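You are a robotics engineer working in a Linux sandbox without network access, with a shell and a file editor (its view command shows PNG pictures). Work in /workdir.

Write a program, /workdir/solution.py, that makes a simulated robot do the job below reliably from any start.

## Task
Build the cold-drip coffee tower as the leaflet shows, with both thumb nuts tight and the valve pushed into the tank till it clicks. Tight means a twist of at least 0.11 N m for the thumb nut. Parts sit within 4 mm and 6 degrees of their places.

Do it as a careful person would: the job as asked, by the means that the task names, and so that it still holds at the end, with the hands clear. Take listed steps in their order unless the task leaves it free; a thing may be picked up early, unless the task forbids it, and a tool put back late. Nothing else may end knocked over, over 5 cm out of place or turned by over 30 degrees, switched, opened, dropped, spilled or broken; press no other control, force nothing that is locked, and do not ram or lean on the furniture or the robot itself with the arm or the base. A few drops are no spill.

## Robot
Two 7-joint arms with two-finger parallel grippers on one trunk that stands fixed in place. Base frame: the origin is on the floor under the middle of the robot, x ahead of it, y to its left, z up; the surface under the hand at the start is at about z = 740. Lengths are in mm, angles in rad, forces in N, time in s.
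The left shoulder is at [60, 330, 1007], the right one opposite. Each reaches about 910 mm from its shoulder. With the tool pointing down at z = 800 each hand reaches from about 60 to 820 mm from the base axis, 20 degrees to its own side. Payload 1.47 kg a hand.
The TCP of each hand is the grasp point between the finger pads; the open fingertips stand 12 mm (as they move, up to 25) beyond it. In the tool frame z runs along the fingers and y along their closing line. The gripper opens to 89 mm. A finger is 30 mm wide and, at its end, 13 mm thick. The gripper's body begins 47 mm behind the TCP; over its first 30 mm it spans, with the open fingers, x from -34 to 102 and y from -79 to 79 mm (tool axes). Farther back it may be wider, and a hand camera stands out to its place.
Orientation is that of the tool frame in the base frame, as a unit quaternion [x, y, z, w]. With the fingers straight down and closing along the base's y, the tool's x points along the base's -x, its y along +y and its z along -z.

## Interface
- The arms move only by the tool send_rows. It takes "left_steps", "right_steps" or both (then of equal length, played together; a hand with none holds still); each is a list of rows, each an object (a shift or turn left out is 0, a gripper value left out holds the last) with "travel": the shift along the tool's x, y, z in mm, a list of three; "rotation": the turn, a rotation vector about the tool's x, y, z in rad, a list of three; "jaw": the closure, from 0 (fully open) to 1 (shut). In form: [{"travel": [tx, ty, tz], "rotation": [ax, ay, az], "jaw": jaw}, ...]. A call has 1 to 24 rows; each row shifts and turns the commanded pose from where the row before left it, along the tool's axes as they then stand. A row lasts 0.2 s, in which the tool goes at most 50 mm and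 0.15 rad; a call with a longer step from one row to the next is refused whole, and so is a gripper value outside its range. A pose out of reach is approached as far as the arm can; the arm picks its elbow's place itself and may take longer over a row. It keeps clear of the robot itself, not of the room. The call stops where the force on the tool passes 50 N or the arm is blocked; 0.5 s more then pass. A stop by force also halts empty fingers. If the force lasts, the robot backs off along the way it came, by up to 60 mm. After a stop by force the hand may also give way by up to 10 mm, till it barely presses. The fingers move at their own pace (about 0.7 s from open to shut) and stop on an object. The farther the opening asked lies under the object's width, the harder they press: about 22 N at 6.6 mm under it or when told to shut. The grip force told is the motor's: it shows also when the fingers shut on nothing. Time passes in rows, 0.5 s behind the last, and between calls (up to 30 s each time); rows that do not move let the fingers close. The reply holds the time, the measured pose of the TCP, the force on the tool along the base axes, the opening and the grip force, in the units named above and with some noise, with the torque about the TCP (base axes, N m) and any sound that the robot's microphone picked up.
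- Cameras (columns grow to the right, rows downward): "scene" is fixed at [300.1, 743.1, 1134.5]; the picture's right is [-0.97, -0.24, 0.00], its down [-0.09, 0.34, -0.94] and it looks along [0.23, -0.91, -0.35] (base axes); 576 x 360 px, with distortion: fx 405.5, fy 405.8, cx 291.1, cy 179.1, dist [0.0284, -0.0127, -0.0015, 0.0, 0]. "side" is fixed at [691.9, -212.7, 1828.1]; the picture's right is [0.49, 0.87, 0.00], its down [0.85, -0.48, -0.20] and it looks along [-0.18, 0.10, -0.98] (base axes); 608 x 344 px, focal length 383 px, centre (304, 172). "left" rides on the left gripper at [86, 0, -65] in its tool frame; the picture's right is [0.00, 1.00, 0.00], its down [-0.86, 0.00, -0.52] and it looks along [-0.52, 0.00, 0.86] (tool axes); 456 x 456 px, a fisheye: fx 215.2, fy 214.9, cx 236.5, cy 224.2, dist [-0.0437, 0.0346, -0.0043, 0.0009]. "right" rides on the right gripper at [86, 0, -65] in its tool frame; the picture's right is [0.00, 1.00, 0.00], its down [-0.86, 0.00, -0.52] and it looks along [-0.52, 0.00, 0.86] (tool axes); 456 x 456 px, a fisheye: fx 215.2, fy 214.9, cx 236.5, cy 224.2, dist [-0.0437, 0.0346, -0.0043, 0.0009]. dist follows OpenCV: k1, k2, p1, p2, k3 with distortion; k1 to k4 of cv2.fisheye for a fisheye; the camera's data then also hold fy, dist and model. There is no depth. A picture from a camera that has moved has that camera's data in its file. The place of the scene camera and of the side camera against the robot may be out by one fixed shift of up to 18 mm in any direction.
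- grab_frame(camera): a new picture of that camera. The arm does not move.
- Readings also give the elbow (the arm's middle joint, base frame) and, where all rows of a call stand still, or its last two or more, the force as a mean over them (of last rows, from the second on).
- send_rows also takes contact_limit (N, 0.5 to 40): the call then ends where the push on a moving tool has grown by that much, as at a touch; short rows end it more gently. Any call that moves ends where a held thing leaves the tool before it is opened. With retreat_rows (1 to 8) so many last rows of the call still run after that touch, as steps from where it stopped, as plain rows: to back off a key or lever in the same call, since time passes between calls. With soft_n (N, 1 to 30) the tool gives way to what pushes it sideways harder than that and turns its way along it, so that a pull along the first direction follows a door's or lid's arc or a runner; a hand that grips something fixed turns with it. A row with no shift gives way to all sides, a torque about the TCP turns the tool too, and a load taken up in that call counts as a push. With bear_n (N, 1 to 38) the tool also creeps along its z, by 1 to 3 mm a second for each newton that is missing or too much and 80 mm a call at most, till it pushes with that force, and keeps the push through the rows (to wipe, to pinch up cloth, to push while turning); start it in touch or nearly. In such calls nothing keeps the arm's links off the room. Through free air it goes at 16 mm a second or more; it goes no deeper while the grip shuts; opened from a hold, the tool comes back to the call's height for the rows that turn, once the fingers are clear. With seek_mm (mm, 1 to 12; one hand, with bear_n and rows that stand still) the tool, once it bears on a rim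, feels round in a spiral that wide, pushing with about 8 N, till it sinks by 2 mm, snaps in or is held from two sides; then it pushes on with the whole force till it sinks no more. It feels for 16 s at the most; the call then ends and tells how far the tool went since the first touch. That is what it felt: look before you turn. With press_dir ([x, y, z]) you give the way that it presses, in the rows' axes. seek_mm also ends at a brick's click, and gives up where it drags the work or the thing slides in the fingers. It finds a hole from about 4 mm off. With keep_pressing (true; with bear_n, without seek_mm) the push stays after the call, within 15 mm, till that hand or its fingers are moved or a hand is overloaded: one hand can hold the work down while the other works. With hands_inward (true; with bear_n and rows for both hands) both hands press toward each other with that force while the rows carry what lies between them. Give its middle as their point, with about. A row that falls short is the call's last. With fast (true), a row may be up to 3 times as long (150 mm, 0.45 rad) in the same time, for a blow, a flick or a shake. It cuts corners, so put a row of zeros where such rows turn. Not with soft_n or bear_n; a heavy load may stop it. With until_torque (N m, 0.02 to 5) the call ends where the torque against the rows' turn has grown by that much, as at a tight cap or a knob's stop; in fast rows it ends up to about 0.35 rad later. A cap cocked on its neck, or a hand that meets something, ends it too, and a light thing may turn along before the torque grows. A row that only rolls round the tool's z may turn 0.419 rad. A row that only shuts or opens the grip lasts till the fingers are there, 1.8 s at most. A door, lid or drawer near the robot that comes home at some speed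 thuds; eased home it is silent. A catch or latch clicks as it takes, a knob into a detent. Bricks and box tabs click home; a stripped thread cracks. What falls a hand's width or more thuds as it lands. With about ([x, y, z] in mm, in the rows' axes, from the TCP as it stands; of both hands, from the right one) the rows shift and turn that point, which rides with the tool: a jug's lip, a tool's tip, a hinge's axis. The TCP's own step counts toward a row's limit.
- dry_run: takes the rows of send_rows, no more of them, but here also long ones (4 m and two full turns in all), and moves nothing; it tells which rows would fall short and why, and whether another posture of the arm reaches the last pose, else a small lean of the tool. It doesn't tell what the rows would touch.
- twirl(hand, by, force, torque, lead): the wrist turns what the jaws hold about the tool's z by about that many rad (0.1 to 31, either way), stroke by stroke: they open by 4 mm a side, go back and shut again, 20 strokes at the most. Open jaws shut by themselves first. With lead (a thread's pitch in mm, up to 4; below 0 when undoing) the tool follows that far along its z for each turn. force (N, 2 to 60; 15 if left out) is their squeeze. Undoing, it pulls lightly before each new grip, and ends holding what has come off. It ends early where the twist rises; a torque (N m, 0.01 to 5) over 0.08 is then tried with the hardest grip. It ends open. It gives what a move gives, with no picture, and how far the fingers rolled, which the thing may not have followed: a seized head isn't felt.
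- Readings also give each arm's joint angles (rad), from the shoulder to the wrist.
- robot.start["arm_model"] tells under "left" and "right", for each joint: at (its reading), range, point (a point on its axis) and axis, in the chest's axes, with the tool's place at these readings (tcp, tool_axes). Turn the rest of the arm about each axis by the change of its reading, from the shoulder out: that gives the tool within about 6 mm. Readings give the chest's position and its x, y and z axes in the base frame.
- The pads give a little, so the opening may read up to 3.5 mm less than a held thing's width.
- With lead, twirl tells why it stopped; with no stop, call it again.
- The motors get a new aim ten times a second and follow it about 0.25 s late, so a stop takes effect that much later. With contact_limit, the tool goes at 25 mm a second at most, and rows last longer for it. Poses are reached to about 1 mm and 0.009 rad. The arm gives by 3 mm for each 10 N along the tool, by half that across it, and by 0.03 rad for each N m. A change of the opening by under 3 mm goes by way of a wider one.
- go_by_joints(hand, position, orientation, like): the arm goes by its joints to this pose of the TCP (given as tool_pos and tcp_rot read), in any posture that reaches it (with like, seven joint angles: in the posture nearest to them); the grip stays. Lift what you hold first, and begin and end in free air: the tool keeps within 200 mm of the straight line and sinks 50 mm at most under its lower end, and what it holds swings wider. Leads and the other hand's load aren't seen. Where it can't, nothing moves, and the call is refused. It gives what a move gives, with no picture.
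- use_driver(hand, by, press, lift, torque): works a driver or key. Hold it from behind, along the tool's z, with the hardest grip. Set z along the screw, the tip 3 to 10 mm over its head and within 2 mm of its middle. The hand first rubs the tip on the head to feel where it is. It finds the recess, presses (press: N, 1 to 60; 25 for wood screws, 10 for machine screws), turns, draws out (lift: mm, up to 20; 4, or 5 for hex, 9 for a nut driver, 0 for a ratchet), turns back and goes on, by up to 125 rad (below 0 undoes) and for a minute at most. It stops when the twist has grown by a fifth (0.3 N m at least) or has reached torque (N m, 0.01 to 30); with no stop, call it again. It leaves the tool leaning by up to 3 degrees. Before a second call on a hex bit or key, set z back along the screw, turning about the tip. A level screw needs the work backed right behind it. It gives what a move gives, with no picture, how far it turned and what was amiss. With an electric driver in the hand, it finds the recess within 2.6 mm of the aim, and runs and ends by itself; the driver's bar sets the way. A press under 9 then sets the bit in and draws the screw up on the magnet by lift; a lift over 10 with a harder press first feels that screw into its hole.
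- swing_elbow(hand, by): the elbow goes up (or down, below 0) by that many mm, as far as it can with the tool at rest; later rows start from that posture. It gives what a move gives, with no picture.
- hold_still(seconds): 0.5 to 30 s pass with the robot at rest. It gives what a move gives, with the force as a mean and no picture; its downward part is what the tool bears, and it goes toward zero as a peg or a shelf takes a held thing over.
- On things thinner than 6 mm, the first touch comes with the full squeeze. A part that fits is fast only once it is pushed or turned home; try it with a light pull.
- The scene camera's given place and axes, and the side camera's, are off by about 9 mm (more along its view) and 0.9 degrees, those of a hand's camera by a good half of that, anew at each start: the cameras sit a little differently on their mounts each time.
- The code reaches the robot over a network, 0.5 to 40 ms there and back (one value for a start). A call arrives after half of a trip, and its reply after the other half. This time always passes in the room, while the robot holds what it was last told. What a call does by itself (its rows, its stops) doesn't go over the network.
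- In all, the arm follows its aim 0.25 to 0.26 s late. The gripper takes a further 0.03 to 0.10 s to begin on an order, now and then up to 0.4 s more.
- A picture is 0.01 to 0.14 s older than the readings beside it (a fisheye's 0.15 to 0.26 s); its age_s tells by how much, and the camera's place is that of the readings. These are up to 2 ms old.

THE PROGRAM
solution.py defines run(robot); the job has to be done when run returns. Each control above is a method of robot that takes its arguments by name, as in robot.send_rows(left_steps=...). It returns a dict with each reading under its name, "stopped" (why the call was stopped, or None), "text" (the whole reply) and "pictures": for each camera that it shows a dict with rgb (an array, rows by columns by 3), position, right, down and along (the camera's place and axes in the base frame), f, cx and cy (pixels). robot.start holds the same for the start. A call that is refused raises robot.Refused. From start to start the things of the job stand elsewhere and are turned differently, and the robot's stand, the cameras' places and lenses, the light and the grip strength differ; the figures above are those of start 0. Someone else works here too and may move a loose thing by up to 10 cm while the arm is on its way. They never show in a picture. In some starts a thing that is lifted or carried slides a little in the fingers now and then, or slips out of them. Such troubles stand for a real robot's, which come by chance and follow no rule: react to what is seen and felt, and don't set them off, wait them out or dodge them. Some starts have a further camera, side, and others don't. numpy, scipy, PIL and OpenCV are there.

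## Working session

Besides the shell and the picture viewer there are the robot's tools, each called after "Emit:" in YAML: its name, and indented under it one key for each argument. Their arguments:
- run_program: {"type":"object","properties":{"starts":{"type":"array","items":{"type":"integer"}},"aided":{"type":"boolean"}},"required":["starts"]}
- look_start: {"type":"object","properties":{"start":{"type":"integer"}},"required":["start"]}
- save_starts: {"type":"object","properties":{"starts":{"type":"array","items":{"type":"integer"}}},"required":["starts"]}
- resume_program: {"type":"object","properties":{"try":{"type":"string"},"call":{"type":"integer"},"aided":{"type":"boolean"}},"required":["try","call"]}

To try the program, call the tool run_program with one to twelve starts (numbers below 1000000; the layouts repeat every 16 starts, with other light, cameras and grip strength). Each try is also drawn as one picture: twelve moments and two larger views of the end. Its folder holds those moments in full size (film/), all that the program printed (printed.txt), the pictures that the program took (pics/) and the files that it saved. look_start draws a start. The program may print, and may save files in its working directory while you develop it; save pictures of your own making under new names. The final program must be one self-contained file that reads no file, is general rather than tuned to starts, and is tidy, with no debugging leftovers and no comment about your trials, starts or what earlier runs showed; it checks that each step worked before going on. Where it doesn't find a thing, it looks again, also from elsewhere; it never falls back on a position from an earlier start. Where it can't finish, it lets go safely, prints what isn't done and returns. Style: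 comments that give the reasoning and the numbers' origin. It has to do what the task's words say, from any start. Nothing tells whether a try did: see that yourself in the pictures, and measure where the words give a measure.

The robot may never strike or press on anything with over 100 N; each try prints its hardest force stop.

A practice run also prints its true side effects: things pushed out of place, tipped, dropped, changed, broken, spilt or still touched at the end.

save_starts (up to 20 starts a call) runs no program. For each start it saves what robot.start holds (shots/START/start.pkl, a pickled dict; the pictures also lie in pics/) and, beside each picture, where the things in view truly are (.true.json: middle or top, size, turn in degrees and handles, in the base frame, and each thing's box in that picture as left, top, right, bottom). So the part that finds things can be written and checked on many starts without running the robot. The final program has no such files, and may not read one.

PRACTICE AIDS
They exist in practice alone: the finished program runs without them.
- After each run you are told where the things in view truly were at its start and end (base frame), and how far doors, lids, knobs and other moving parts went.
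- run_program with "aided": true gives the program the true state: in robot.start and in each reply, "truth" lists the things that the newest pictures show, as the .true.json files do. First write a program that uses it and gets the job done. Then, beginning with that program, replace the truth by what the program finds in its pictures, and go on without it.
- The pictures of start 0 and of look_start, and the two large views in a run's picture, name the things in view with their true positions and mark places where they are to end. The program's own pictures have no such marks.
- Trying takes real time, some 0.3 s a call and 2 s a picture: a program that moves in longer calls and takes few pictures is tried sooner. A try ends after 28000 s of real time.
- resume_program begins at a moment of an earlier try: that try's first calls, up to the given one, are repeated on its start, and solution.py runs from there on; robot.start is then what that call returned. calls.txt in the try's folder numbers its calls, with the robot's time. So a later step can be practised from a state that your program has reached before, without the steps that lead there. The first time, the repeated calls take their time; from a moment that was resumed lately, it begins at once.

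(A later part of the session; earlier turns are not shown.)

View /workdir/view/scene.png

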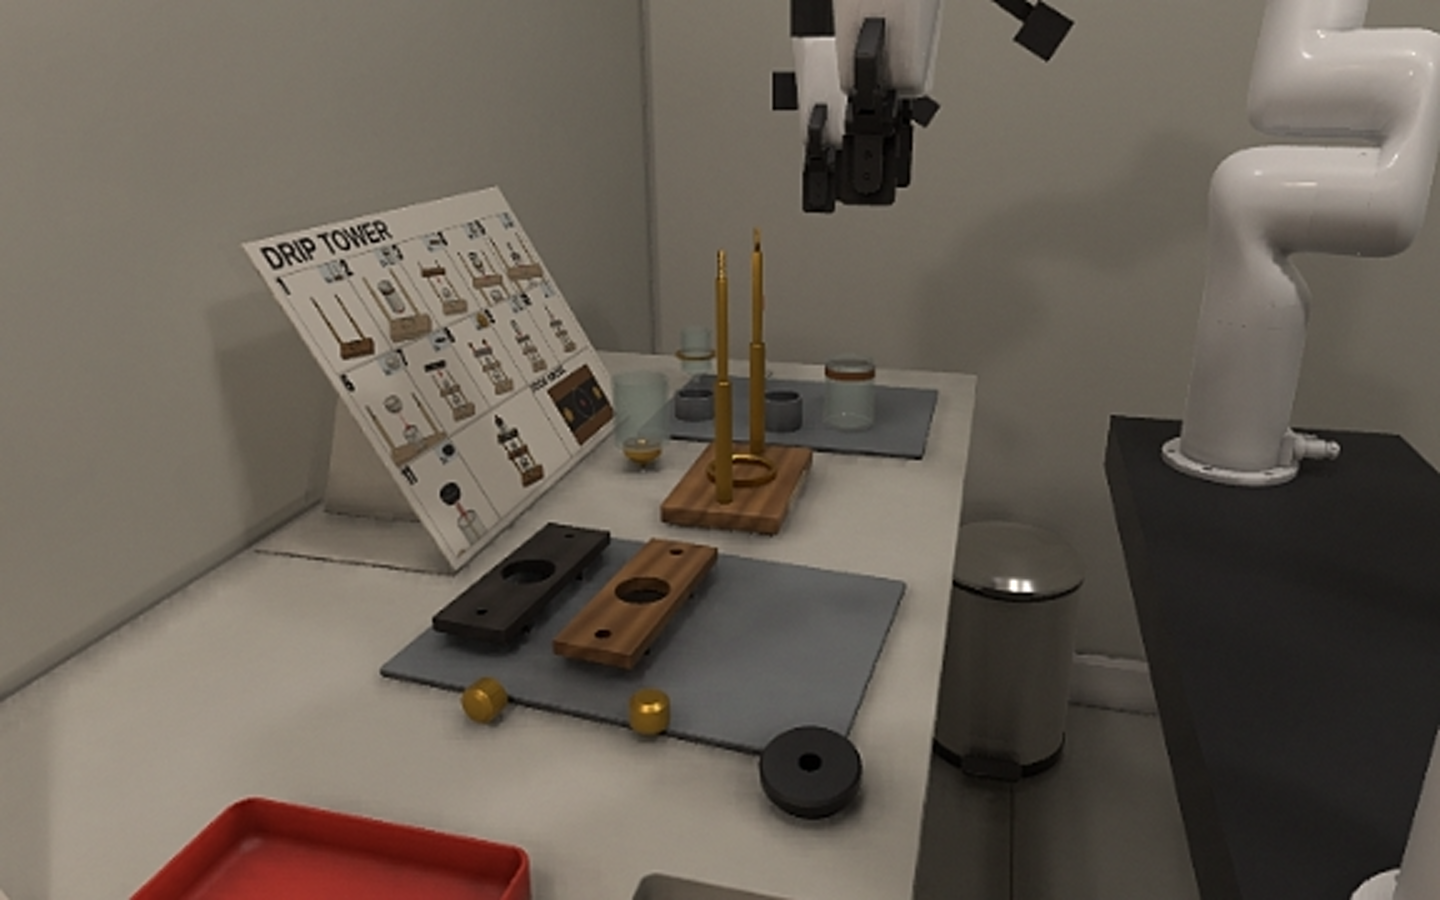

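View /workdir/view/all_scene.png

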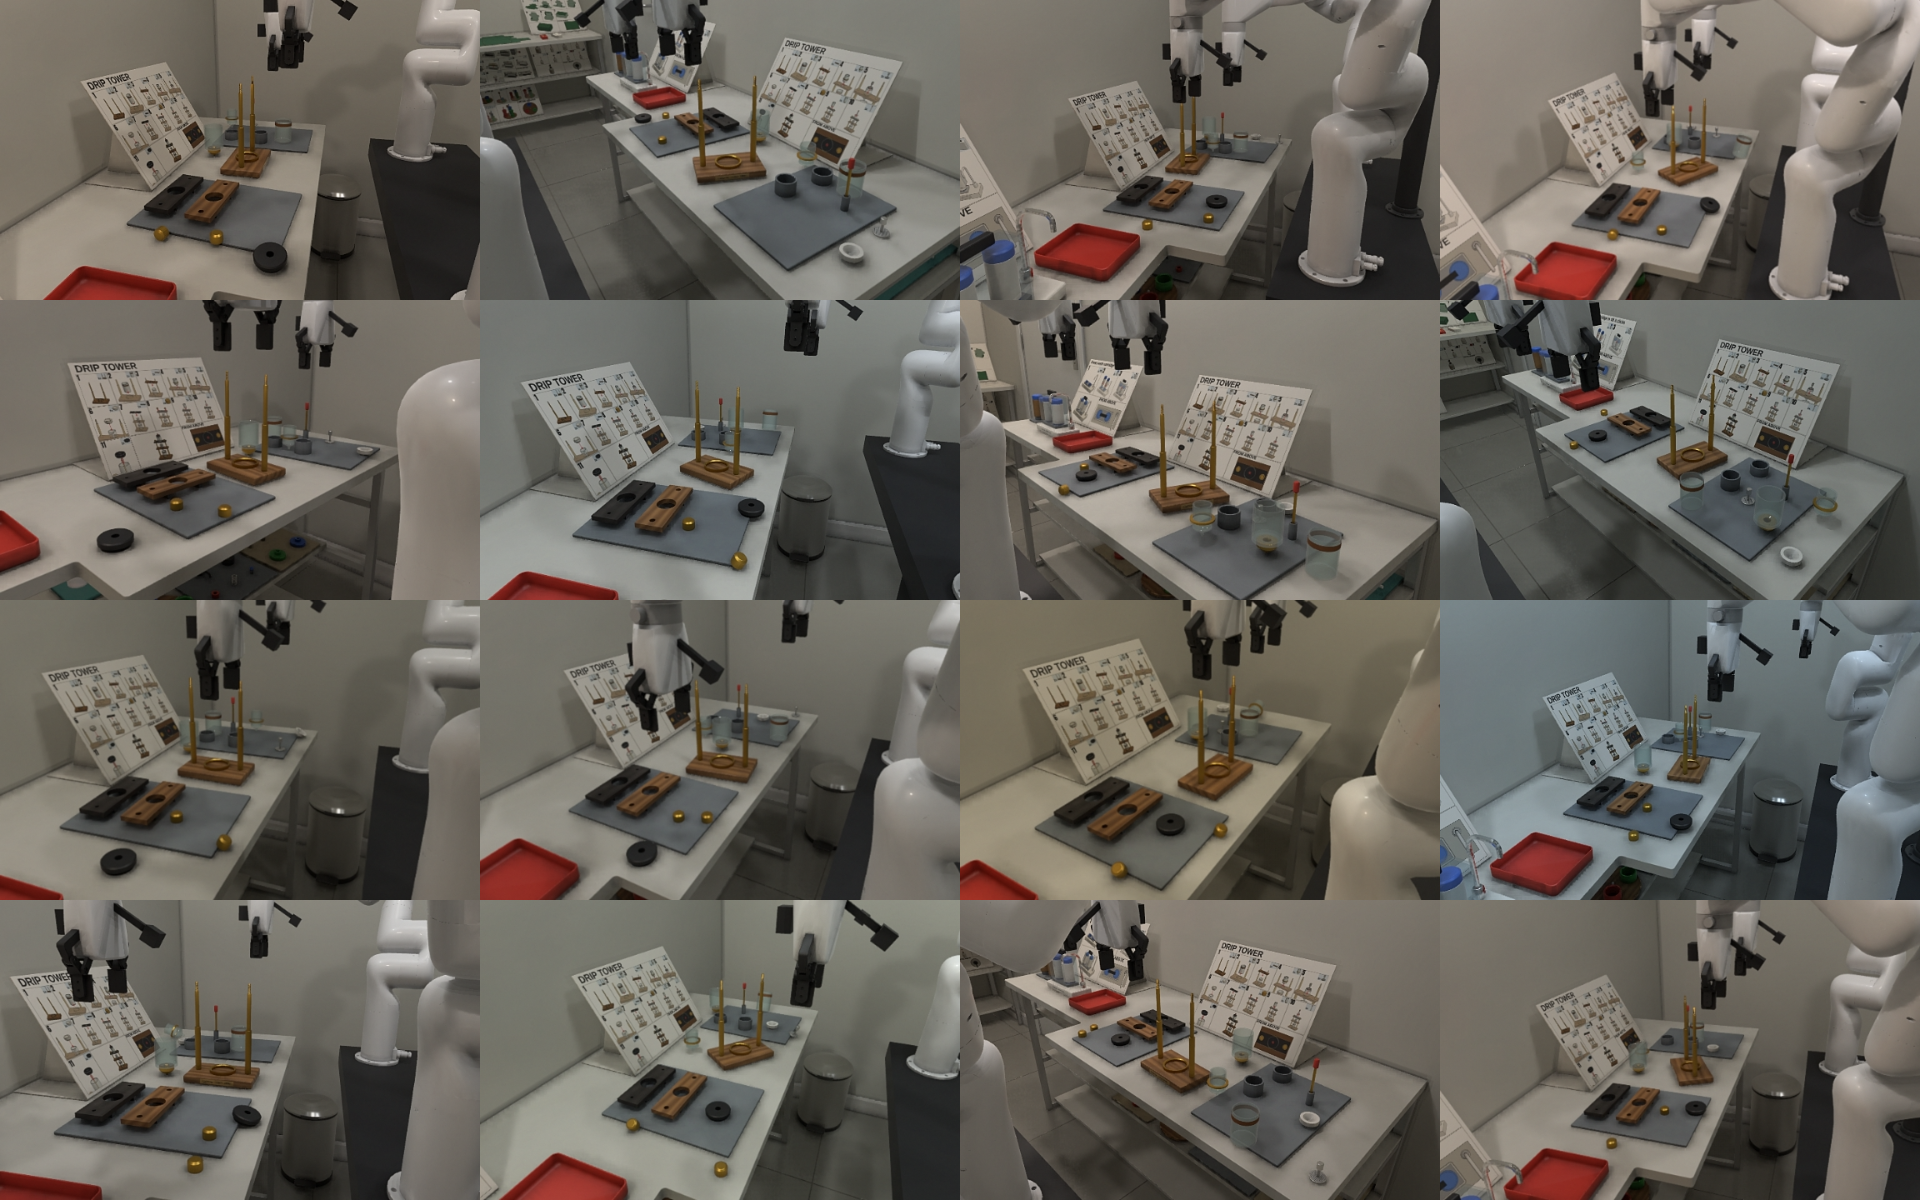

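View /workdir/view/all_side.png

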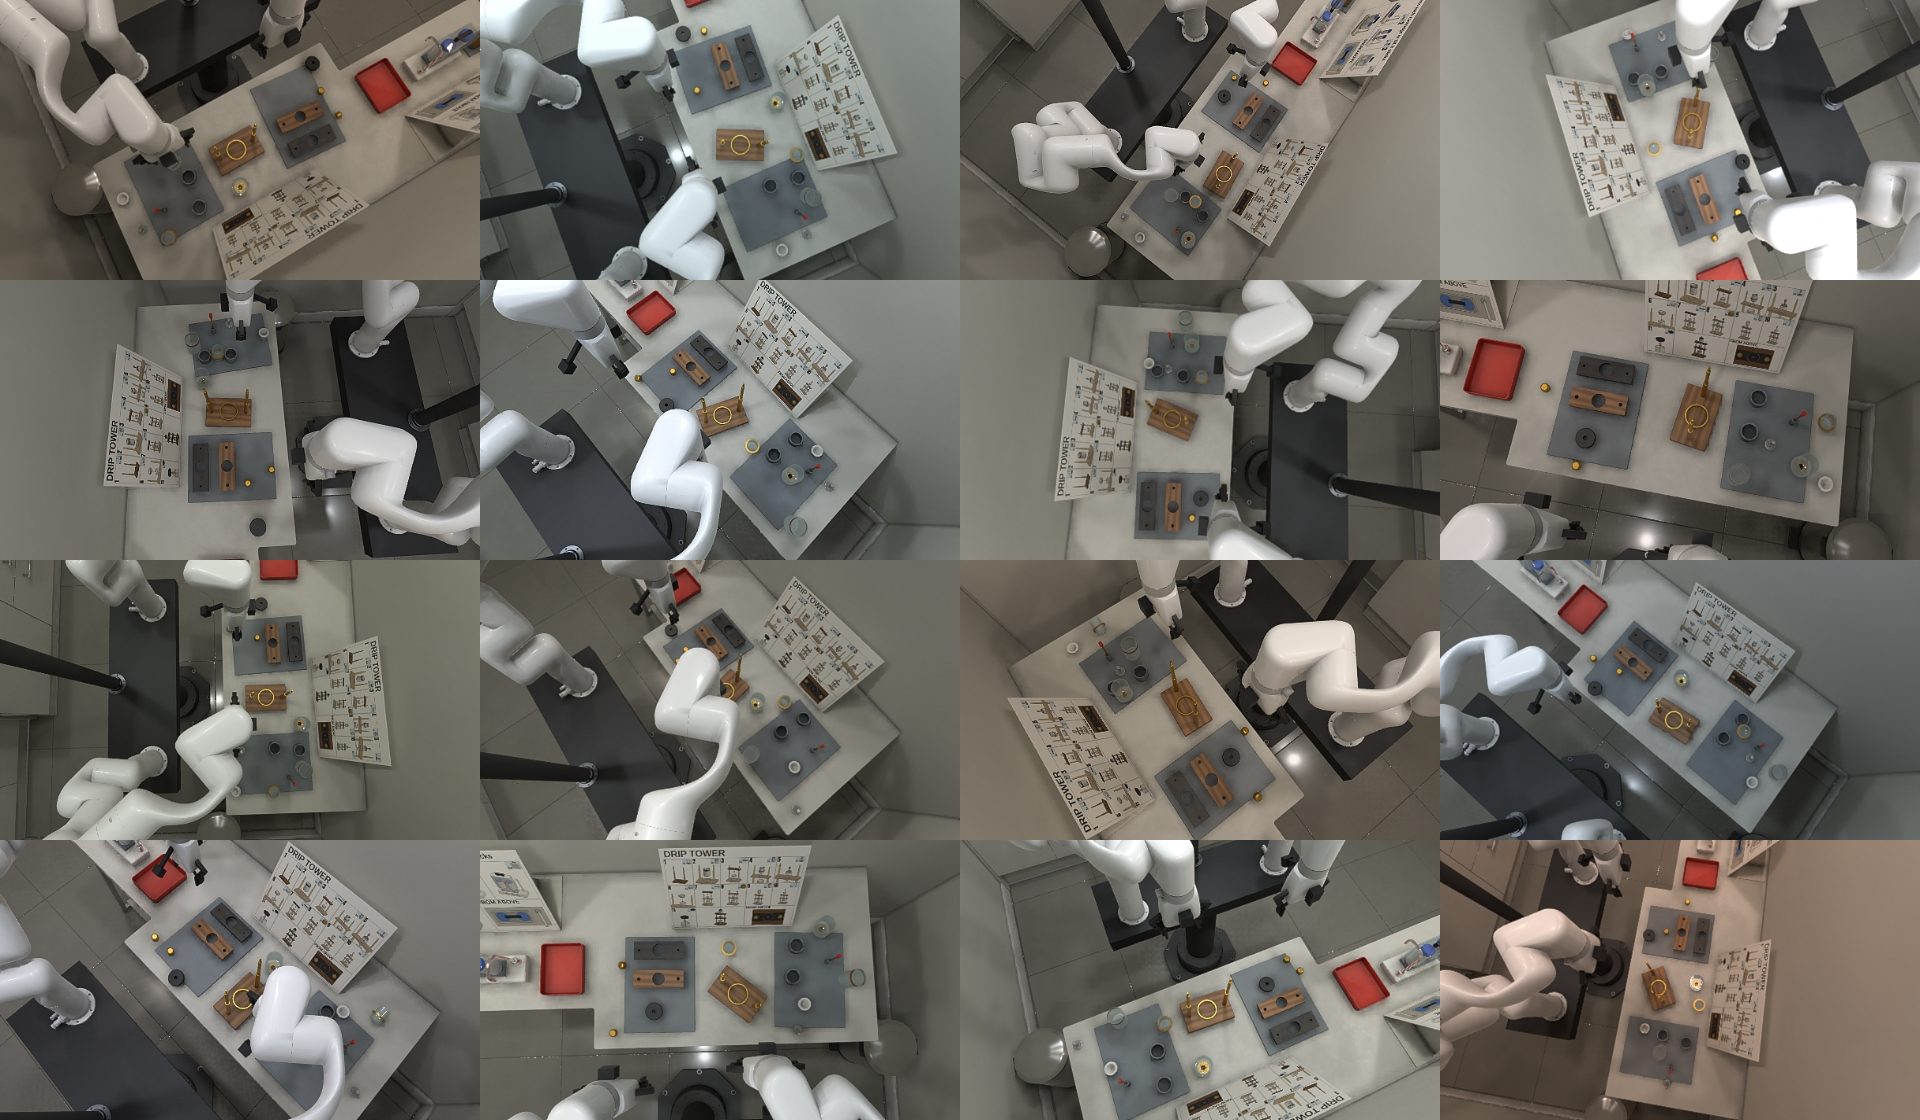

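```bash
cd /workdir; cat > dev/base.py <<'E'
import numpy as np, math, pickle, os
from scipy.spatial.transform import Rotation as Rot
def down(yaw=0.0):
    "tool pointing down; yaw 0 = start orientation"
    return Rot.from_euler('z',yaw).as_matrix()@np.diag([-1.,1,-1])
CAM_P=np.array([86.,0,-65]); 
CAM_R=np.array([[0,1,0],[-0.8557,0,-0.5174],[-0.5174,0,0.8557]]).T
class Bot:
    def __init__(s,robot):
        s.r=robot; s.last=robot.start; s.n=0
    def pose(s,h):
        return np.array(s.last[h+'_tool_pos'],float),Rot.from_quat(s.last[h+'_tcp_rot']).as_matrix()
    def rows(s,h,p,R,step=45,rstep=.14,jaw=None):
        p0,R0=s.pose(h)
        rv=Rot.from_matrix(R0.T@R).as_rotvec()
        n=max(1,math.ceil(np.linalg.norm(p-p0)/step),math.ceil(np.linalg.norm(rv)/rstep))
        out=[];Rc=R0
        for i in range(n):
            row={'travel':list(map(float,Rc.T@(p-p0)/n)),'rotation':list(map(float,rv/n))}
            if jaw is not None: row['jaw']=jaw
            out.append(row); Rc=Rc@Rot.from_rotvec(rv/n).as_matrix()
        return out
    def move(s,h,p,R,step=45,jaw=None,**kw):
        rows=s.rows(h,np.array(p,float),R,step,jaw=jaw)
        for i in range(0,len(rows),24):
            s.last=s.r.send_rows(**{h+'_steps':rows[i:i+24]},**kw)
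            if s.last['stopped']: print('stopped',s.last['stopped']); break
        q,Q=s.pose(h)
        print('move',h,np.round(p,1),'err',np.round(q-p,1),np.round(Rot.from_matrix(Q@R.T).as_rotvec(),3),'F',s.last[h+'_force'])
        return s.last
    def snap(s,cam,name):
        r=s.r.grab_frame(camera=cam)
        with open(f'snap_{s.n:03d}_{name}.pkl','wb') as f: pickle.dump(r,f)
        s.n+=1
        return r
def cam_pose(target,az,tilt,dist):
    "tool pose whose camera looks at target; tilt from vertical toward azimuth az"
    R=Rot.from_euler('z',az).as_matrix()@Rot.from_euler('y',-(tilt-0.5438)).as_matrix()@down(0)
    along=R@CAM_R[:,2]
    c=np.array(target,float)-dist*along
    return c-R@CAM_P,R
E
cat > solution.py <<'E'
import sys,os
sys.path.insert(0,'/workdir/dev')
from base import *
def run(robot):
    print(os.getcwd(), [a for a in dir(robot) if not a.startswith('_')])
    print(robot.start.keys())
    b=Bot(robot)
    b.move('left',[400,300,1100],down(0))
    b.move('right',[480,-300,1100],down(0))
    print(b.last['text'], b.last.keys(), b.last.get('pictures',{}).keys())
    for (y,zz) in [(-250,950),(-120,950),(10,950)]:
        t=np.array([713+(zz-740)*0.577,y,zz])
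        p,R=cam_pose(t,0,math.radians(55),160)
        b.move('right',p+[0,0,60],R); b.move('right',p,R)
        r=b.snap('right','leaf')
    print(r['text'],r.keys())
    for (y,zz) in [(30,880),(30,810)]:
        t=np.array([713+(zz-740)*0.577,y,zz])
        p,R=cam_pose(t,0,math.radians(45),160)
        b.move('right',p,R)
        r=b.snap('right','leaf')
    b.move('right',p+[0,0,250],R)
    p,R=cam_pose([713+140*.577,-260,880],0,math.radians(45),160)
    b.move('right',p+[0,0,200],R)
    for (y,zz) in [(-260,880),(-290,830)]:
        t=np.array([713+(zz-740)*0.577,y,zz])
        p,R=cam_pose(t,0,math.radians(40),160)
        b.move('right',p,R)
        r=b.snap('right','leaf')
E
```

```text
(no output)
```

Emit:
run_program:
  starts: [0]
  aided: true

```text
start 0: the program ran to its end; ended at 19 s after 21 calls; force stops 0; side effects: none; picture: runs/002_start0/film.png
truly, at the start (base frame, mm): drip stand middle [528.0, -130.0, 864.0], turned -90.0 degrees; small carafe middle [456.0, -346.0, 785.0], turned 100.0 degrees; oak shelf middle [537.0, 128.0, 765.0], turned -94.0 degrees; grounds chamber middle [672.0, -462.0, 783.0], turned 26.0 degrees; filter disc middle [604.0, -542.0, 759.0], turned -161.0 degrees; drip spreader middle [481.0, -555.0, 748.0], turned -45.0 degrees; black shelf middle [632.0, 121.0, 765.0], turned -94.0 degrees; water tank middle [647.0, -181.0, 788.0], turned 44.0 degrees; tank lid middle [384.0, 279.0, 753.0], turned 72.0 degrees; thumb nut middle [599.0, 260.0, 752.0], turned 171.0 degrees; thumb nut middle [491.0, 249.0, 757.0], turned -106.0 degrees; drip valve middle [585.0, -445.0, 809.0], turned -90.0 degrees; glassware board middle [525.0, -385.0, 762.0], turned -90.0 degrees; shelf board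 middle [522.0, 129.0, 750.0], turned -94.0 degrees; tower leaflet middle [810.0, -120.0, 873.0], turned -90.0 degrees
truly, at the end (base frame, mm): drip stand middle [528.0, -130.0, 864.0], turned -90.0 degrees; small carafe middle [456.0, -346.0, 785.0], turned 100.0 degrees; oak shelf middle [537.0, 128.0, 765.0], turned -94.0 degrees; grounds chamber middle [672.0, -462.0, 783.0], turned 26.0 degrees; filter disc middle [604.0, -542.0, 759.0], turned -161.0 degrees; drip spreader middle [481.0, -555.0, 748.0], turned -45.0 degrees; black shelf middle [632.0, 121.0, 765.0], turned -94.0 degrees; water tank middle [647.0, -181.0, 788.0], turned 44.0 degrees; tank lid middle [384.0, 279.0, 753.0], turned 72.0 degrees; thumb nut middle [599.0, 260.0, 752.0], turned 171.0 degrees; thumb nut middle [491.0, 249.0, 757.0], turned -106.0 degrees; drip valve middle [585.0, -445.0, 809.0], turned -90.0 degrees; tower leaflet middle [810.0, -120.0, 873.0], turned -90.0 degrees; glassware board middle [525.0, -385.0, 762.0], turned -90.0 degrees; shelf board middle [522.0, 129.0, 750.0], turned -94.0 degrees; scrap tray middle [585.0, 460.0, 755.0], turned -90.0 degrees
  0.002] F [0.0, 0.0, 0.0]
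time_s: 2.8
left_tool_pos: [399.0, 301.4, 1098.9]
left_tcp_rot: [0.0, 1.0, 0.0, 0.0]
left_force: [-0.5, 0.4, 0.0]
left_torque: [0.02, 0.0, -0.02]
left_finger_gap: 88.7
left_grasp_force: 0.1
left_joint angles: [0.569, -0.499, -0.358, 2.098, -0.169, 1.518, -2.88]
left_elbow: [-13.2, 395.7, 1289.1]
right_tool_pos: [479.7, -299.7, 1102.2]
right_tcp_rot: [-0.001, 1.0, 0.0, 0.001]
right_force: [0.0, 0.0, 0.0]
right_torque: [0.03, 0.01, 0.01]
right_finger_gap: 88.9
right_grasp_force: 0.1
right_joint angles: [1.295, -0.408, -0.977, 1.843, -0.335, 1.534, -2.773]
right_elbow: [79.4, -430.5, 1287.4]
right joints allow a turn about the tool's z of: [6.109, -0.873]
chest position: [0.1, -0.0, 1006.9]
chest axes: [[1.0, 0.0, -0.0001], [0.0, 1.0, 0.0], [0.0001, 0.0, 1.0]] dict_keys(['stopped', 'text', 'time_s', 'left_tool_pos', 'left_tcp_rot', 'left_force', 'left_torque', 'left_finger_gap', 'left_grasp_force', 'left_joint angles', 'left_elbow', 'right_tool_pos', 'right_tcp_rot', 'right_force', 'right_torque', 'right_finger_gap', 'right_grasp_force', 'right_joint angles', 'right_elbow', "right joints allow a turn about the tool's z of", 'chest position', 'chest axes', 'truth', 'pictures']) dict_keys([])
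move right [ 808.  -250.  1077.1] err [-0.  -2.  -3.4] [-0.004  0.003  0.001] F [0.7, 0.1, -0.7]
move right [ 808.  -250.  1017.1] err [0.5 2.6 2.1] [ 0.006 -0.001  0.001] F [0.1, 0.3, 0.6]
move right [ 808.  -120.  1077.1] err [ -2.5 -43.8 -21.9] [ 0.006 -0.005 -0.001] F [-0.3, -1.0, 0.3]
move right [ 808.  -120.  1017.1] err [ -2.  -22.4  17.2] [ 0.004 -0.005 -0.001] F [-0.2, -0.6, 0.0]
move right [ 808.    10.  1077.1] err [  -3.2 -149.1  -41.4] [-0.002 -0.015 -0.002] F [0.2, -0.5, -0.2]
move right [ 808.    10.  1017.1] err [  -4.3 -141.3   16.7] [ 0.007 -0.013 -0.003] F [0.6, -0.3, -0.5]
taken dict_keys(['stopped', 'text', 'taken', 'truth', 'pictures'])
move right [779.7  30.  950.6] err [  22.5 -156.6   80.4] [ 0.006 -0.188 -0.003] F [-0.9, 0.4, -0.4]
move right [739.3  30.  880.6] err [  49.1 -126.8  122.1] [ 0.008 -0.161 -0.003] F [-0.1, 0.3, -0.1]
move right [ 739.3   30.  1130.6] err [  47.8 -125.8 -125.7] [ 0.009 -0.161 -0.005] F [0.1, 1.0, -0.6]
move right [ 779.7 -260.  1150.6] err [   4.7  114.3 -104.7] [ 0.004 -0.118  0.   ] F [0.8, -0.8, 0.2]
move right [ 785.9 -260.   951.6] err [-0.6  1.1  0.7] [0.006 0.004 0.006] F [-0.2, 0.6, 0.1]
move right [ 757.1 -290.   901.6] err [-0.3 -1.1 -1. ] [-0.006 -0.002 -0.004] F [0.9, -0.2, 0.0]
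```

```bash
cd /workdir; ls runs/002_start0 runs/002_start0/*/; head -c 1500 runs/002_start0/printed.txt; cat runs/002_start0/calls.txt | cut -c1-200
```

```text
runs/002_start0:
calls.txt
film
film.png
pics
printed.txt
snap_000_leaf.pkl
snap_001_leaf.pkl
snap_002_leaf.pkl
snap_003_leaf.pkl
snap_004_leaf.pkl
snap_005_leaf.pkl
snap_006_leaf.pkl
solution.py

runs/002_start0/film/:
00_0s.png
01_0s.png
02_6s.png
03_6s.png
04_6s.png
05_12s.png
06_12s.png
07_17s.png
08_17s.png
09_17s.png
10_19s.png
11_19s.png

runs/002_start0/pics/:
000_left.json
000_left.png
000_right.json
000_right.png
000_scene.json
000_scene.png
000_side.json
000_side.png
006_right.json
006_right.png
009_right.json
009_right.png
013_right.json
013_right.png
015_right.json
015_right.png
017_right.json
017_right.png
022_right.json
022_right.png
024_right.json
024_right.png
/workdir/runs/002_start0 ['Refused', 'start']
dict_keys(['stopped', 'text', 'time_s', 'left_tool_pos', 'left_tcp_rot', 'left_force', 'left_torque', 'left_finger_gap', 'left_grasp_force', 'left_joint angles', 'left_elbow', 'right_tool_pos', 'right_tcp_rot', 'right_force', 'right_torque', 'right_finger_gap', 'right_grasp_force', 'right_joint angles', 'right_elbow', 'chest position', 'chest axes', 'truth', 'pictures', 'arm_model'])
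move left [ 400  300 1100] err [-1.8  2.3 -1.4] [-0.004  0.     0.   ] F [1.2, -0.6, 0.5]
move right [ 480 -300 1100] err [-0.3  0.3  2.2] [ 0.    -0.002  0.002] F [0.0, 0.0, 0.0]
time_s: 2.8
left_tool_pos: [399.0, 301.4, 1098.9]
left_tcp_rot: [0.0, 1.0, 0.0, 0.0]
left_force: [-0.5, 0.4, 0.0]
left_torque: [0.02, 0.0, -0.02]
left_finger_gap: 88.7
left_grasp_force: 0.1
left_joint angles: [0.569, -0.499, -0.358, 2.098, -0.169, 1.518, -2.88]
left_elbow: [-13.2, 395.7, 1289.1]
right_tool_pos: [479.7, -299.7, 1102.2]
right_tcp_rot: [-0.001, 1.0, 0.0, 0.001]
right_force: [0.0, 0.0, 0.0]
right_torque: [0.03, 0.01, 0.01]
right_finger_gap: 88.9
right_grasp_force: 0.1
right_joint angles: [1.295, -0.408, -0.977, 1.843, -0.335, 1.534, -2.773]
right_elbow: [79.4, -430.5, 1287.4]
right joints allow a turn about the tool's z of: [6.109, -0.873]
chest position: [0.1, -0.0, 1006.9]
chest axes: [[1.0, 0.0, -0.0001], [0.0, 1.0, 0.0], [0.0001, 0.0, 1.0]] dict_keys(['stopped', 'text', 'time_s', 'left_tool_pos', 'left_tcp_rot', 'left_force', 'left_torque', 'left_finger_gap'1 1.6 s send_rows
2 2.8 s send_rows
3 5.8 s send_rows
4 7.5 s send_rows
5 7.6 s grab_frame
6 8.9 s send_rows
7 9.9 s send_rows
8 9.9 s grab_frame
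9 10.7 s send_rows
10 11.6 s send_rows
11 11.6 s grab_frame
12 12.5 s send_rows
13 12.5 s grab_frame
14 13.4 s send_rows
15 13.5 s grab_frame
16 14.2 s send_rows
17 15.9 s send_rows
18 17.3 s send_rows
19 17.3 s grab_frame
20 19.0 s send_rows
21 19.0 s grab_frame
```

View /workdir/runs/002_start0/film.png

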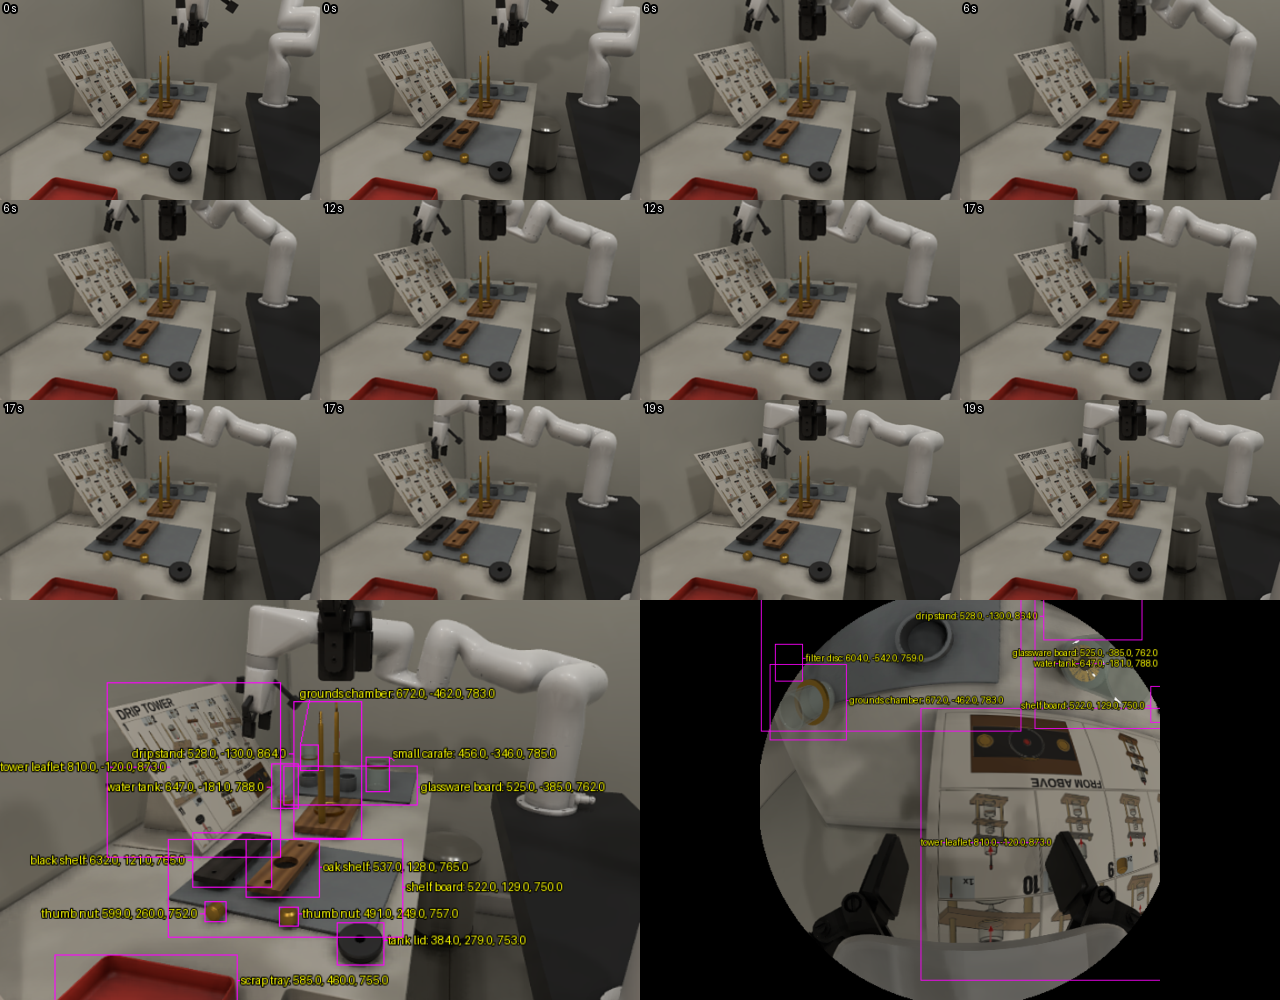

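```bash
cd /workdir; cat > dev/cam.py <<'E'
import numpy as np, cv2, json, pickle
def project(c,P):
    P=np.asarray(P,float); d=P-np.asarray(c['position'],float)
    x=d@np.asarray(c['right']); y=d@np.asarray(c['down']); z=d@np.asarray(c['along'])
    k=c.get('dist'); fy=c.get('fy',c['f'])
    if c.get('model')=='fisheye':
        r=np.hypot(x,y)+1e-9; th=np.arctan2(r,z); t2=th*th
        s=th*(1+t2*(k[0]+t2*(k[1]+t2*(k[2]+t2*k[3]))))/r
        u,v=x*s,y*s
    else:
        u,v=x/z,y/z
        if k is not None:
            r2=u*u+v*v; g=1+r2*(k[0]+r2*(k[1]+r2*k[4]))
            u,v=u*g+2*k[2]*u*v+k[3]*(r2+2*u*u), v*g+k[2]*(r2+2*v*v)+2*k[3]*u*v
    return np.stack([c['cx']+c['f']*u,c['cy']+fy*v],-1)
def load(prefix):
    c=json.load(open(prefix+'.json')); c['rgb']=cv2.imread(prefix+'.png')[...,::-1].copy(); return c
def plane_view(c,origin,ex,ey,w,h,s):
    X,Y=np.meshgrid(np.arange(w)/s,np.arange(h)/s)
    P=np.asarray(origin,float)+X[...,None]*np.asarray(ex,float)+Y[...,None]*np.asarray(ey,float)
    uv=project(c,P).astype(np.float32)
    return cv2.remap(c['rgb'],uv[...,0],uv[...,1],cv2.INTER_CUBIC)
def look_view(c,target,half,size=400,up=(0,0,1)):
    "a pinhole view from the camera's place, centred at target, half = half width in mm at the target"
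    a=np.asarray(target,float)-np.asarray(c['position']); a/=np.linalg.norm(a)
    r=np.cross(a,up); 
    if np.linalg.norm(r)<1e-2: r=np.array([0,-1.,0])
    r/=np.linalg.norm(r); d=np.cross(a,r)
    return plane_view(c,np.asarray(target)-half*r-half*d,r,d,size,size,size/2/half)
def save(n,rgb,gain=1.0): cv2.imwrite('/workdir/view/'+n+'.png',np.clip(rgb[...,::-1]*gain,0,255).astype(np.uint8))
E
cat > dev/t1.py <<'E'
import sys; sys.path.insert(0,'/workdir/dev')
from cam import *
ims=[]
for n in ['009','017','022','024']:
    c=load(f'runs/002_start0/pics/{n}_right')
    ims.append(plane_view(c,[713+153,90,1005],[0,-1,0],[-.5,0,-.866],924,680,2.2))
save('leaf',np.vstack([np.hstack(ims[:2]),np.hstack(ims[2:])]),1.6)
E
python3 dev/t1.py
```

```text
(no output)
```

View /workdir/view/leaf.png

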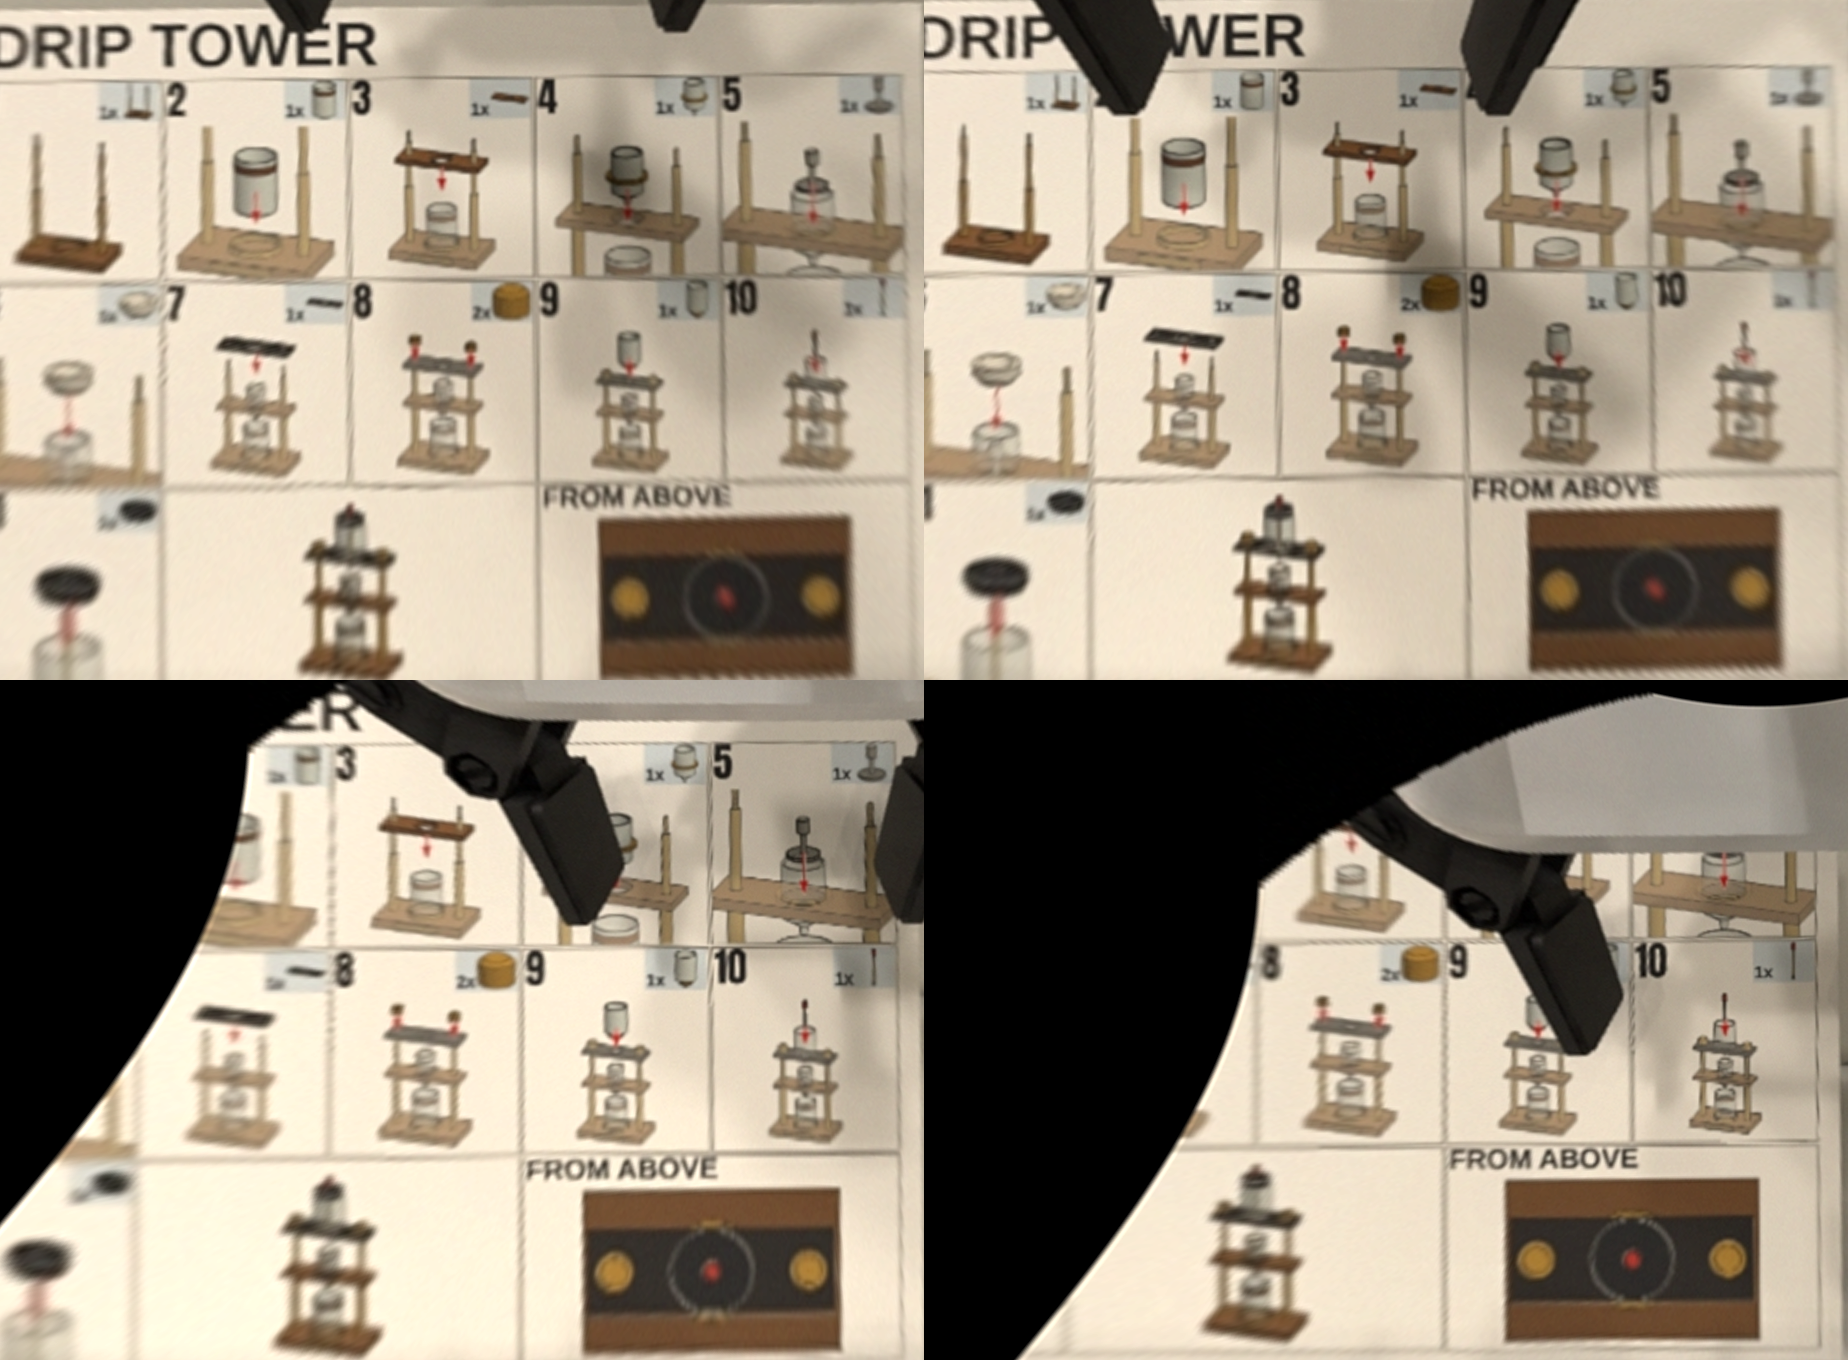

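```bash
cd /workdir; cat > dev/kin.py <<'E'
import numpy as np, math
from scipy.spatial.transform import Rotation as Rot
def rodr(a,t):
    x,y,z=a; c,s=math.cos(t),math.sin(t); C=1-c
    return np.array([[c+x*x*C,x*y*C-z*s,x*z*C+y*s],[y*x*C+z*s,c+y*y*C,y*z*C-x*s],[z*x*C-y*s,z*y*C+x*s,c+z*z*C]])
class Kin:
    def __init__(s,start,h):
        m=start['arm_model'][h]; s.at=np.array(m['at']); s.lo,s.hi=np.array(m['range']).T
        c=np.array(start['chest position'])
        s.pt=np.array(m['point'])+c; s.ax=np.array(m['axis']); s.ax/=np.linalg.norm(s.ax,axis=1)[:,None]
        s.tcp=np.array(m['tcp'])+c; s.R=np.array(m['tool_axes']).T
    def fk(s,q):
        R=np.eye(3); t=np.zeros(3); P=[];A=[]
        for i in range(7):
            P.append(R@s.pt[i]+t); A.append(R@s.ax[i])
            Ri=rodr(s.ax[i],q[i]-s.at[i]); t=t+R@(s.pt[i]-Ri@s.pt[i]); R=R@Ri
        return R@s.tcp+t,R@s.R,np.array(P),np.array(A)
    def ik(s,p,R,q,it=60):
        q=np.array(q,float)
        for _ in range(it):
            p0,R0,P,A=s.fk(q)
            e=np.r_[(p-p0)/300,Rot.from_matrix(R@R0.T).as_rotvec()]
            if np.abs(e).max()<3e-4: break
            J=np.vstack([np.cross(A,p0-P).T/300,A.T])
            dq=J.T@np.linalg.solve(J@J.T+1e-3*np.eye(6),e)
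            dq*=min(1,.3/np.abs(dq).max())
            q=np.clip(q+dq,s.lo,s.hi)
        return q,np.abs(e).max()
E
cat > dev/t2.py <<'E'
import sys; sys.path.insert(0,'/workdir/dev')
from kin import *; from base import *; import pickle
np.set_printoptions(precision=3,suppress=True,linewidth=150)
for s in (0,1):
  st=pickle.load(open(f'shots/{s}/start.pkl','rb'))
  for h in ('left','right'):
    k=Kin(st,h); p,R,P,A=k.fk(np.zeros(7)); print(h,p,'\n',R.round(3),'\n',np.hstack([P,A]))
k=Kin(st,'right')
for z in (760,850,950,1000,1100,1150):
    row=[]
    for tilt in (0,10,20,30,45,60,90):
        q=k.at.copy()
        for d in range(400,950,5):
            q,e=k.ik(np.array([60+d,-330,z]),Rot.from_euler('y',-tilt,degrees=True).as_matrix()@down(math.pi*0+.5),q)
            if e>2e-3 and d>500: break
        row.append(d-5)
    print(z,row)
E
python3 dev/t2.py
```

```text
left [ -40.883  329.978 1889.221] 
 [[-1. -0.  0.]
 [ 0. -1. -0.]
 [ 0. -0.  1.]] 
 [[  60.1    330.    1006.9      0.       0.      -1.   ]
 [  60.1    330.    1006.9     -0.       1.       0.   ]
 [  60.074  329.998 1299.963   -0.       0.      -1.   ]
 [ 112.57   329.989 1299.875   -0.       1.       0.   ]
 [  35.111  329.977 1642.415   -0.       0.      -1.   ]
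 [  35.111  329.977 1642.415    0.       1.       0.   ]
 [ -40.923  329.995 1739.421   -0.       0.      -1.   ]]
right [ -40.864 -329.957 1889.333] 
 [[-1.  0.  0.]
 [-0. -1. -0.]
 [ 0. -0.  1.]] 
 [[  60.1   -330.    1006.9      0.       0.       1.   ]
 [  60.1   -330.    1006.9     -0.       1.       0.   ]
 [  60.083 -329.983 1299.878    0.       0.       1.   ]
 [ 112.576 -329.965 1299.931   -0.       1.      -0.   ]
 [  35.138 -329.947 1642.51     0.       0.       1.   ]
 [  35.138 -329.947 1642.51    -0.       1.      -0.   ]
 [ -40.858 -329.939 1739.533    0.      -0.       1.   ]]
left [ -41.213  330.087 1889.398] 
 [[-1.  0.  0.]
 [-0. -1.  0.]
 [ 0.  0.  1.]] 
 [[  59.8    330.    1007.1      0.       0.      -1.   ]
 [  59.8    330.    1007.1     -0.       1.       0.   ]
 [  59.821  330.033 1300.065   -0.      -0.      -1.   ]
 [ 112.278  329.954 1300.07     0.       1.      -0.   ]
 [  34.748  330.03  1642.597   -0.      -0.      -1.   ]
 [  34.748  330.03  1642.597    0.       1.      -0.   ]
 [ -41.215  330.072 1739.598   -0.      -0.      -1.   ]]
right [ -41.246 -330.077 1889.343] 
 [[-1.  0.  0.]
 [-0. -1.  0.]
 [ 0.  0.  1.]] 
 [[  59.8   -330.    1007.1      0.       0.       1.   ]
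 [  59.8   -330.    1007.1     -0.       1.       0.   ]
 [  59.81  -330.034 1300.134    0.       0.       1.   ]
 [ 112.283 -330.037 1300.087   -0.       1.      -0.   ]
 [  34.812 -330.015 1642.58     0.       0.       1.   ]
 [  34.812 -330.015 1642.58    -0.       1.      -0.   ]
 [ -41.189 -330.071 1739.543    0.       0.       1.   ]]
760 [605, 655, 715, 780, 845, 865, 870]
850 [600, 645, 695, 770, 845, 885, 500]
950 [590, 625, 670, 735, 830, 885, 895]
1000 [580, 610, 650, 705, 810, 875, 500]
1100 [545, 575, 610, 655, 760, 845, 890]
1150 [520, 550, 580, 625, 725, 825, 885]
```

```bash
cd /workdir; sed -i 's/down(math.pi\*0+.5)/down(-1.5)/; s/^for s in (0,1)/for s in (0,)/' dev/t2.py; python3 dev/t2.py | tail -6
```

```text
760 [725, 765, 800, 835, 865, 870, 810]
850 [715, 760, 800, 835, 875, 890, 865]
950 [695, 740, 785, 825, 870, 900, 895]
1000 [680, 725, 770, 815, 865, 895, 890]
1100 [630, 680, 730, 780, 840, 880, 895]
1150 [595, 650, 700, 755, 820, 865, 890]
```

```bash
cd /workdir; cat > solution.py <<'E'
import sys,os
sys.path.insert(0,'/workdir/dev')
from base import *
from kin import *
def run(robot):
    b=Bot(robot)
    def view(h,t,az,tilt,d,name,lift=True):
        p,R=cam_pose(t,math.radians(az),math.radians(tilt),d)
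        p0,R0=b.pose(h)
        if lift:
            zz=max(p0[2],p[2],lift if lift is not True else 1030)
            if zz>p0[2]+5: b.move(h,[p0[0],p0[1],zz],R0)
            b.move(h,[p[0],p[1],zz],R)
        b.move(h,p,R)
        print('   q',b.last[h+'_joint angles'])
        robot.hold_still(seconds=0.5)
        b.snap(h,name)
    b.move('left',[400,300,1100],down(0))
    # right hand
    view('right',[528,-130,900],20,75,190,'stand')
    view('right',[528,-194,960],20,85,110,'rodtop',False)
    view('right',[528,-130,790],10,65,200,'standlow',False)
    view('right',[528,-130,790],-10,31,330,'standtop',1080)
    view('right',[456,-346,785],0,60,160,'carafe',1080)
    view('right',[456,-346,785],-60,35,170,'carafe',950)
    view('right',[481,-555,750],0,55,140,'spreader',950)
    view('right',[481,-555,750],-70,25,140,'spreader',False)
    view('right',[604,-542,760],0,58,140,'filter',900)
    view('right',[604,-542,760],-100,35,150,'filter',950)
    view('right',[672,-462,783],20,60,150,'chamber',950)
    view('right',[672,-462,783],-120,35,170,'chamber',950)
    view('right',[585,-445,830],-20,65,150,'valve',950)
    view('right',[585,-445,830],-90,45,170,'valve',950)
    view('right',[647,-181,790],50,55,160,'tank',1050)
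    view('right',[647,-181,790],60,15,190,'tank',1050)
    p0,R0=b.pose('right'); b.move('right',[p0[0],p0[1],1100],R0);  b.move('right',[400,-350,1100],down(0))
    view('left',[384,279,753],0,55,140,'lid',950)
    view('left',[384,279,753],90,20,140,'lid',900)
    view('left',[491,249,757],0,58,130,'nut',900)
    view('left',[491,249,757],90,20,130,'nut',900)
    view('left',[599,260,752],0,58,130,'nutside',900)
    view('left',[599,260,752],160,45,130,'nutside',900)
    view('left',[599,260,752],90,31,130,'nutside',900)
    view('left',[537,128,765],0,55,160,'oak',900)
    view('left',[537,128,765],0,10,190,'oak',900)
    view('left',[632,121,765],0,20,190,'black',950)
    view('left',[600,121,765],-40,60,190,'black',950)
E
```

```text
(no output)
```

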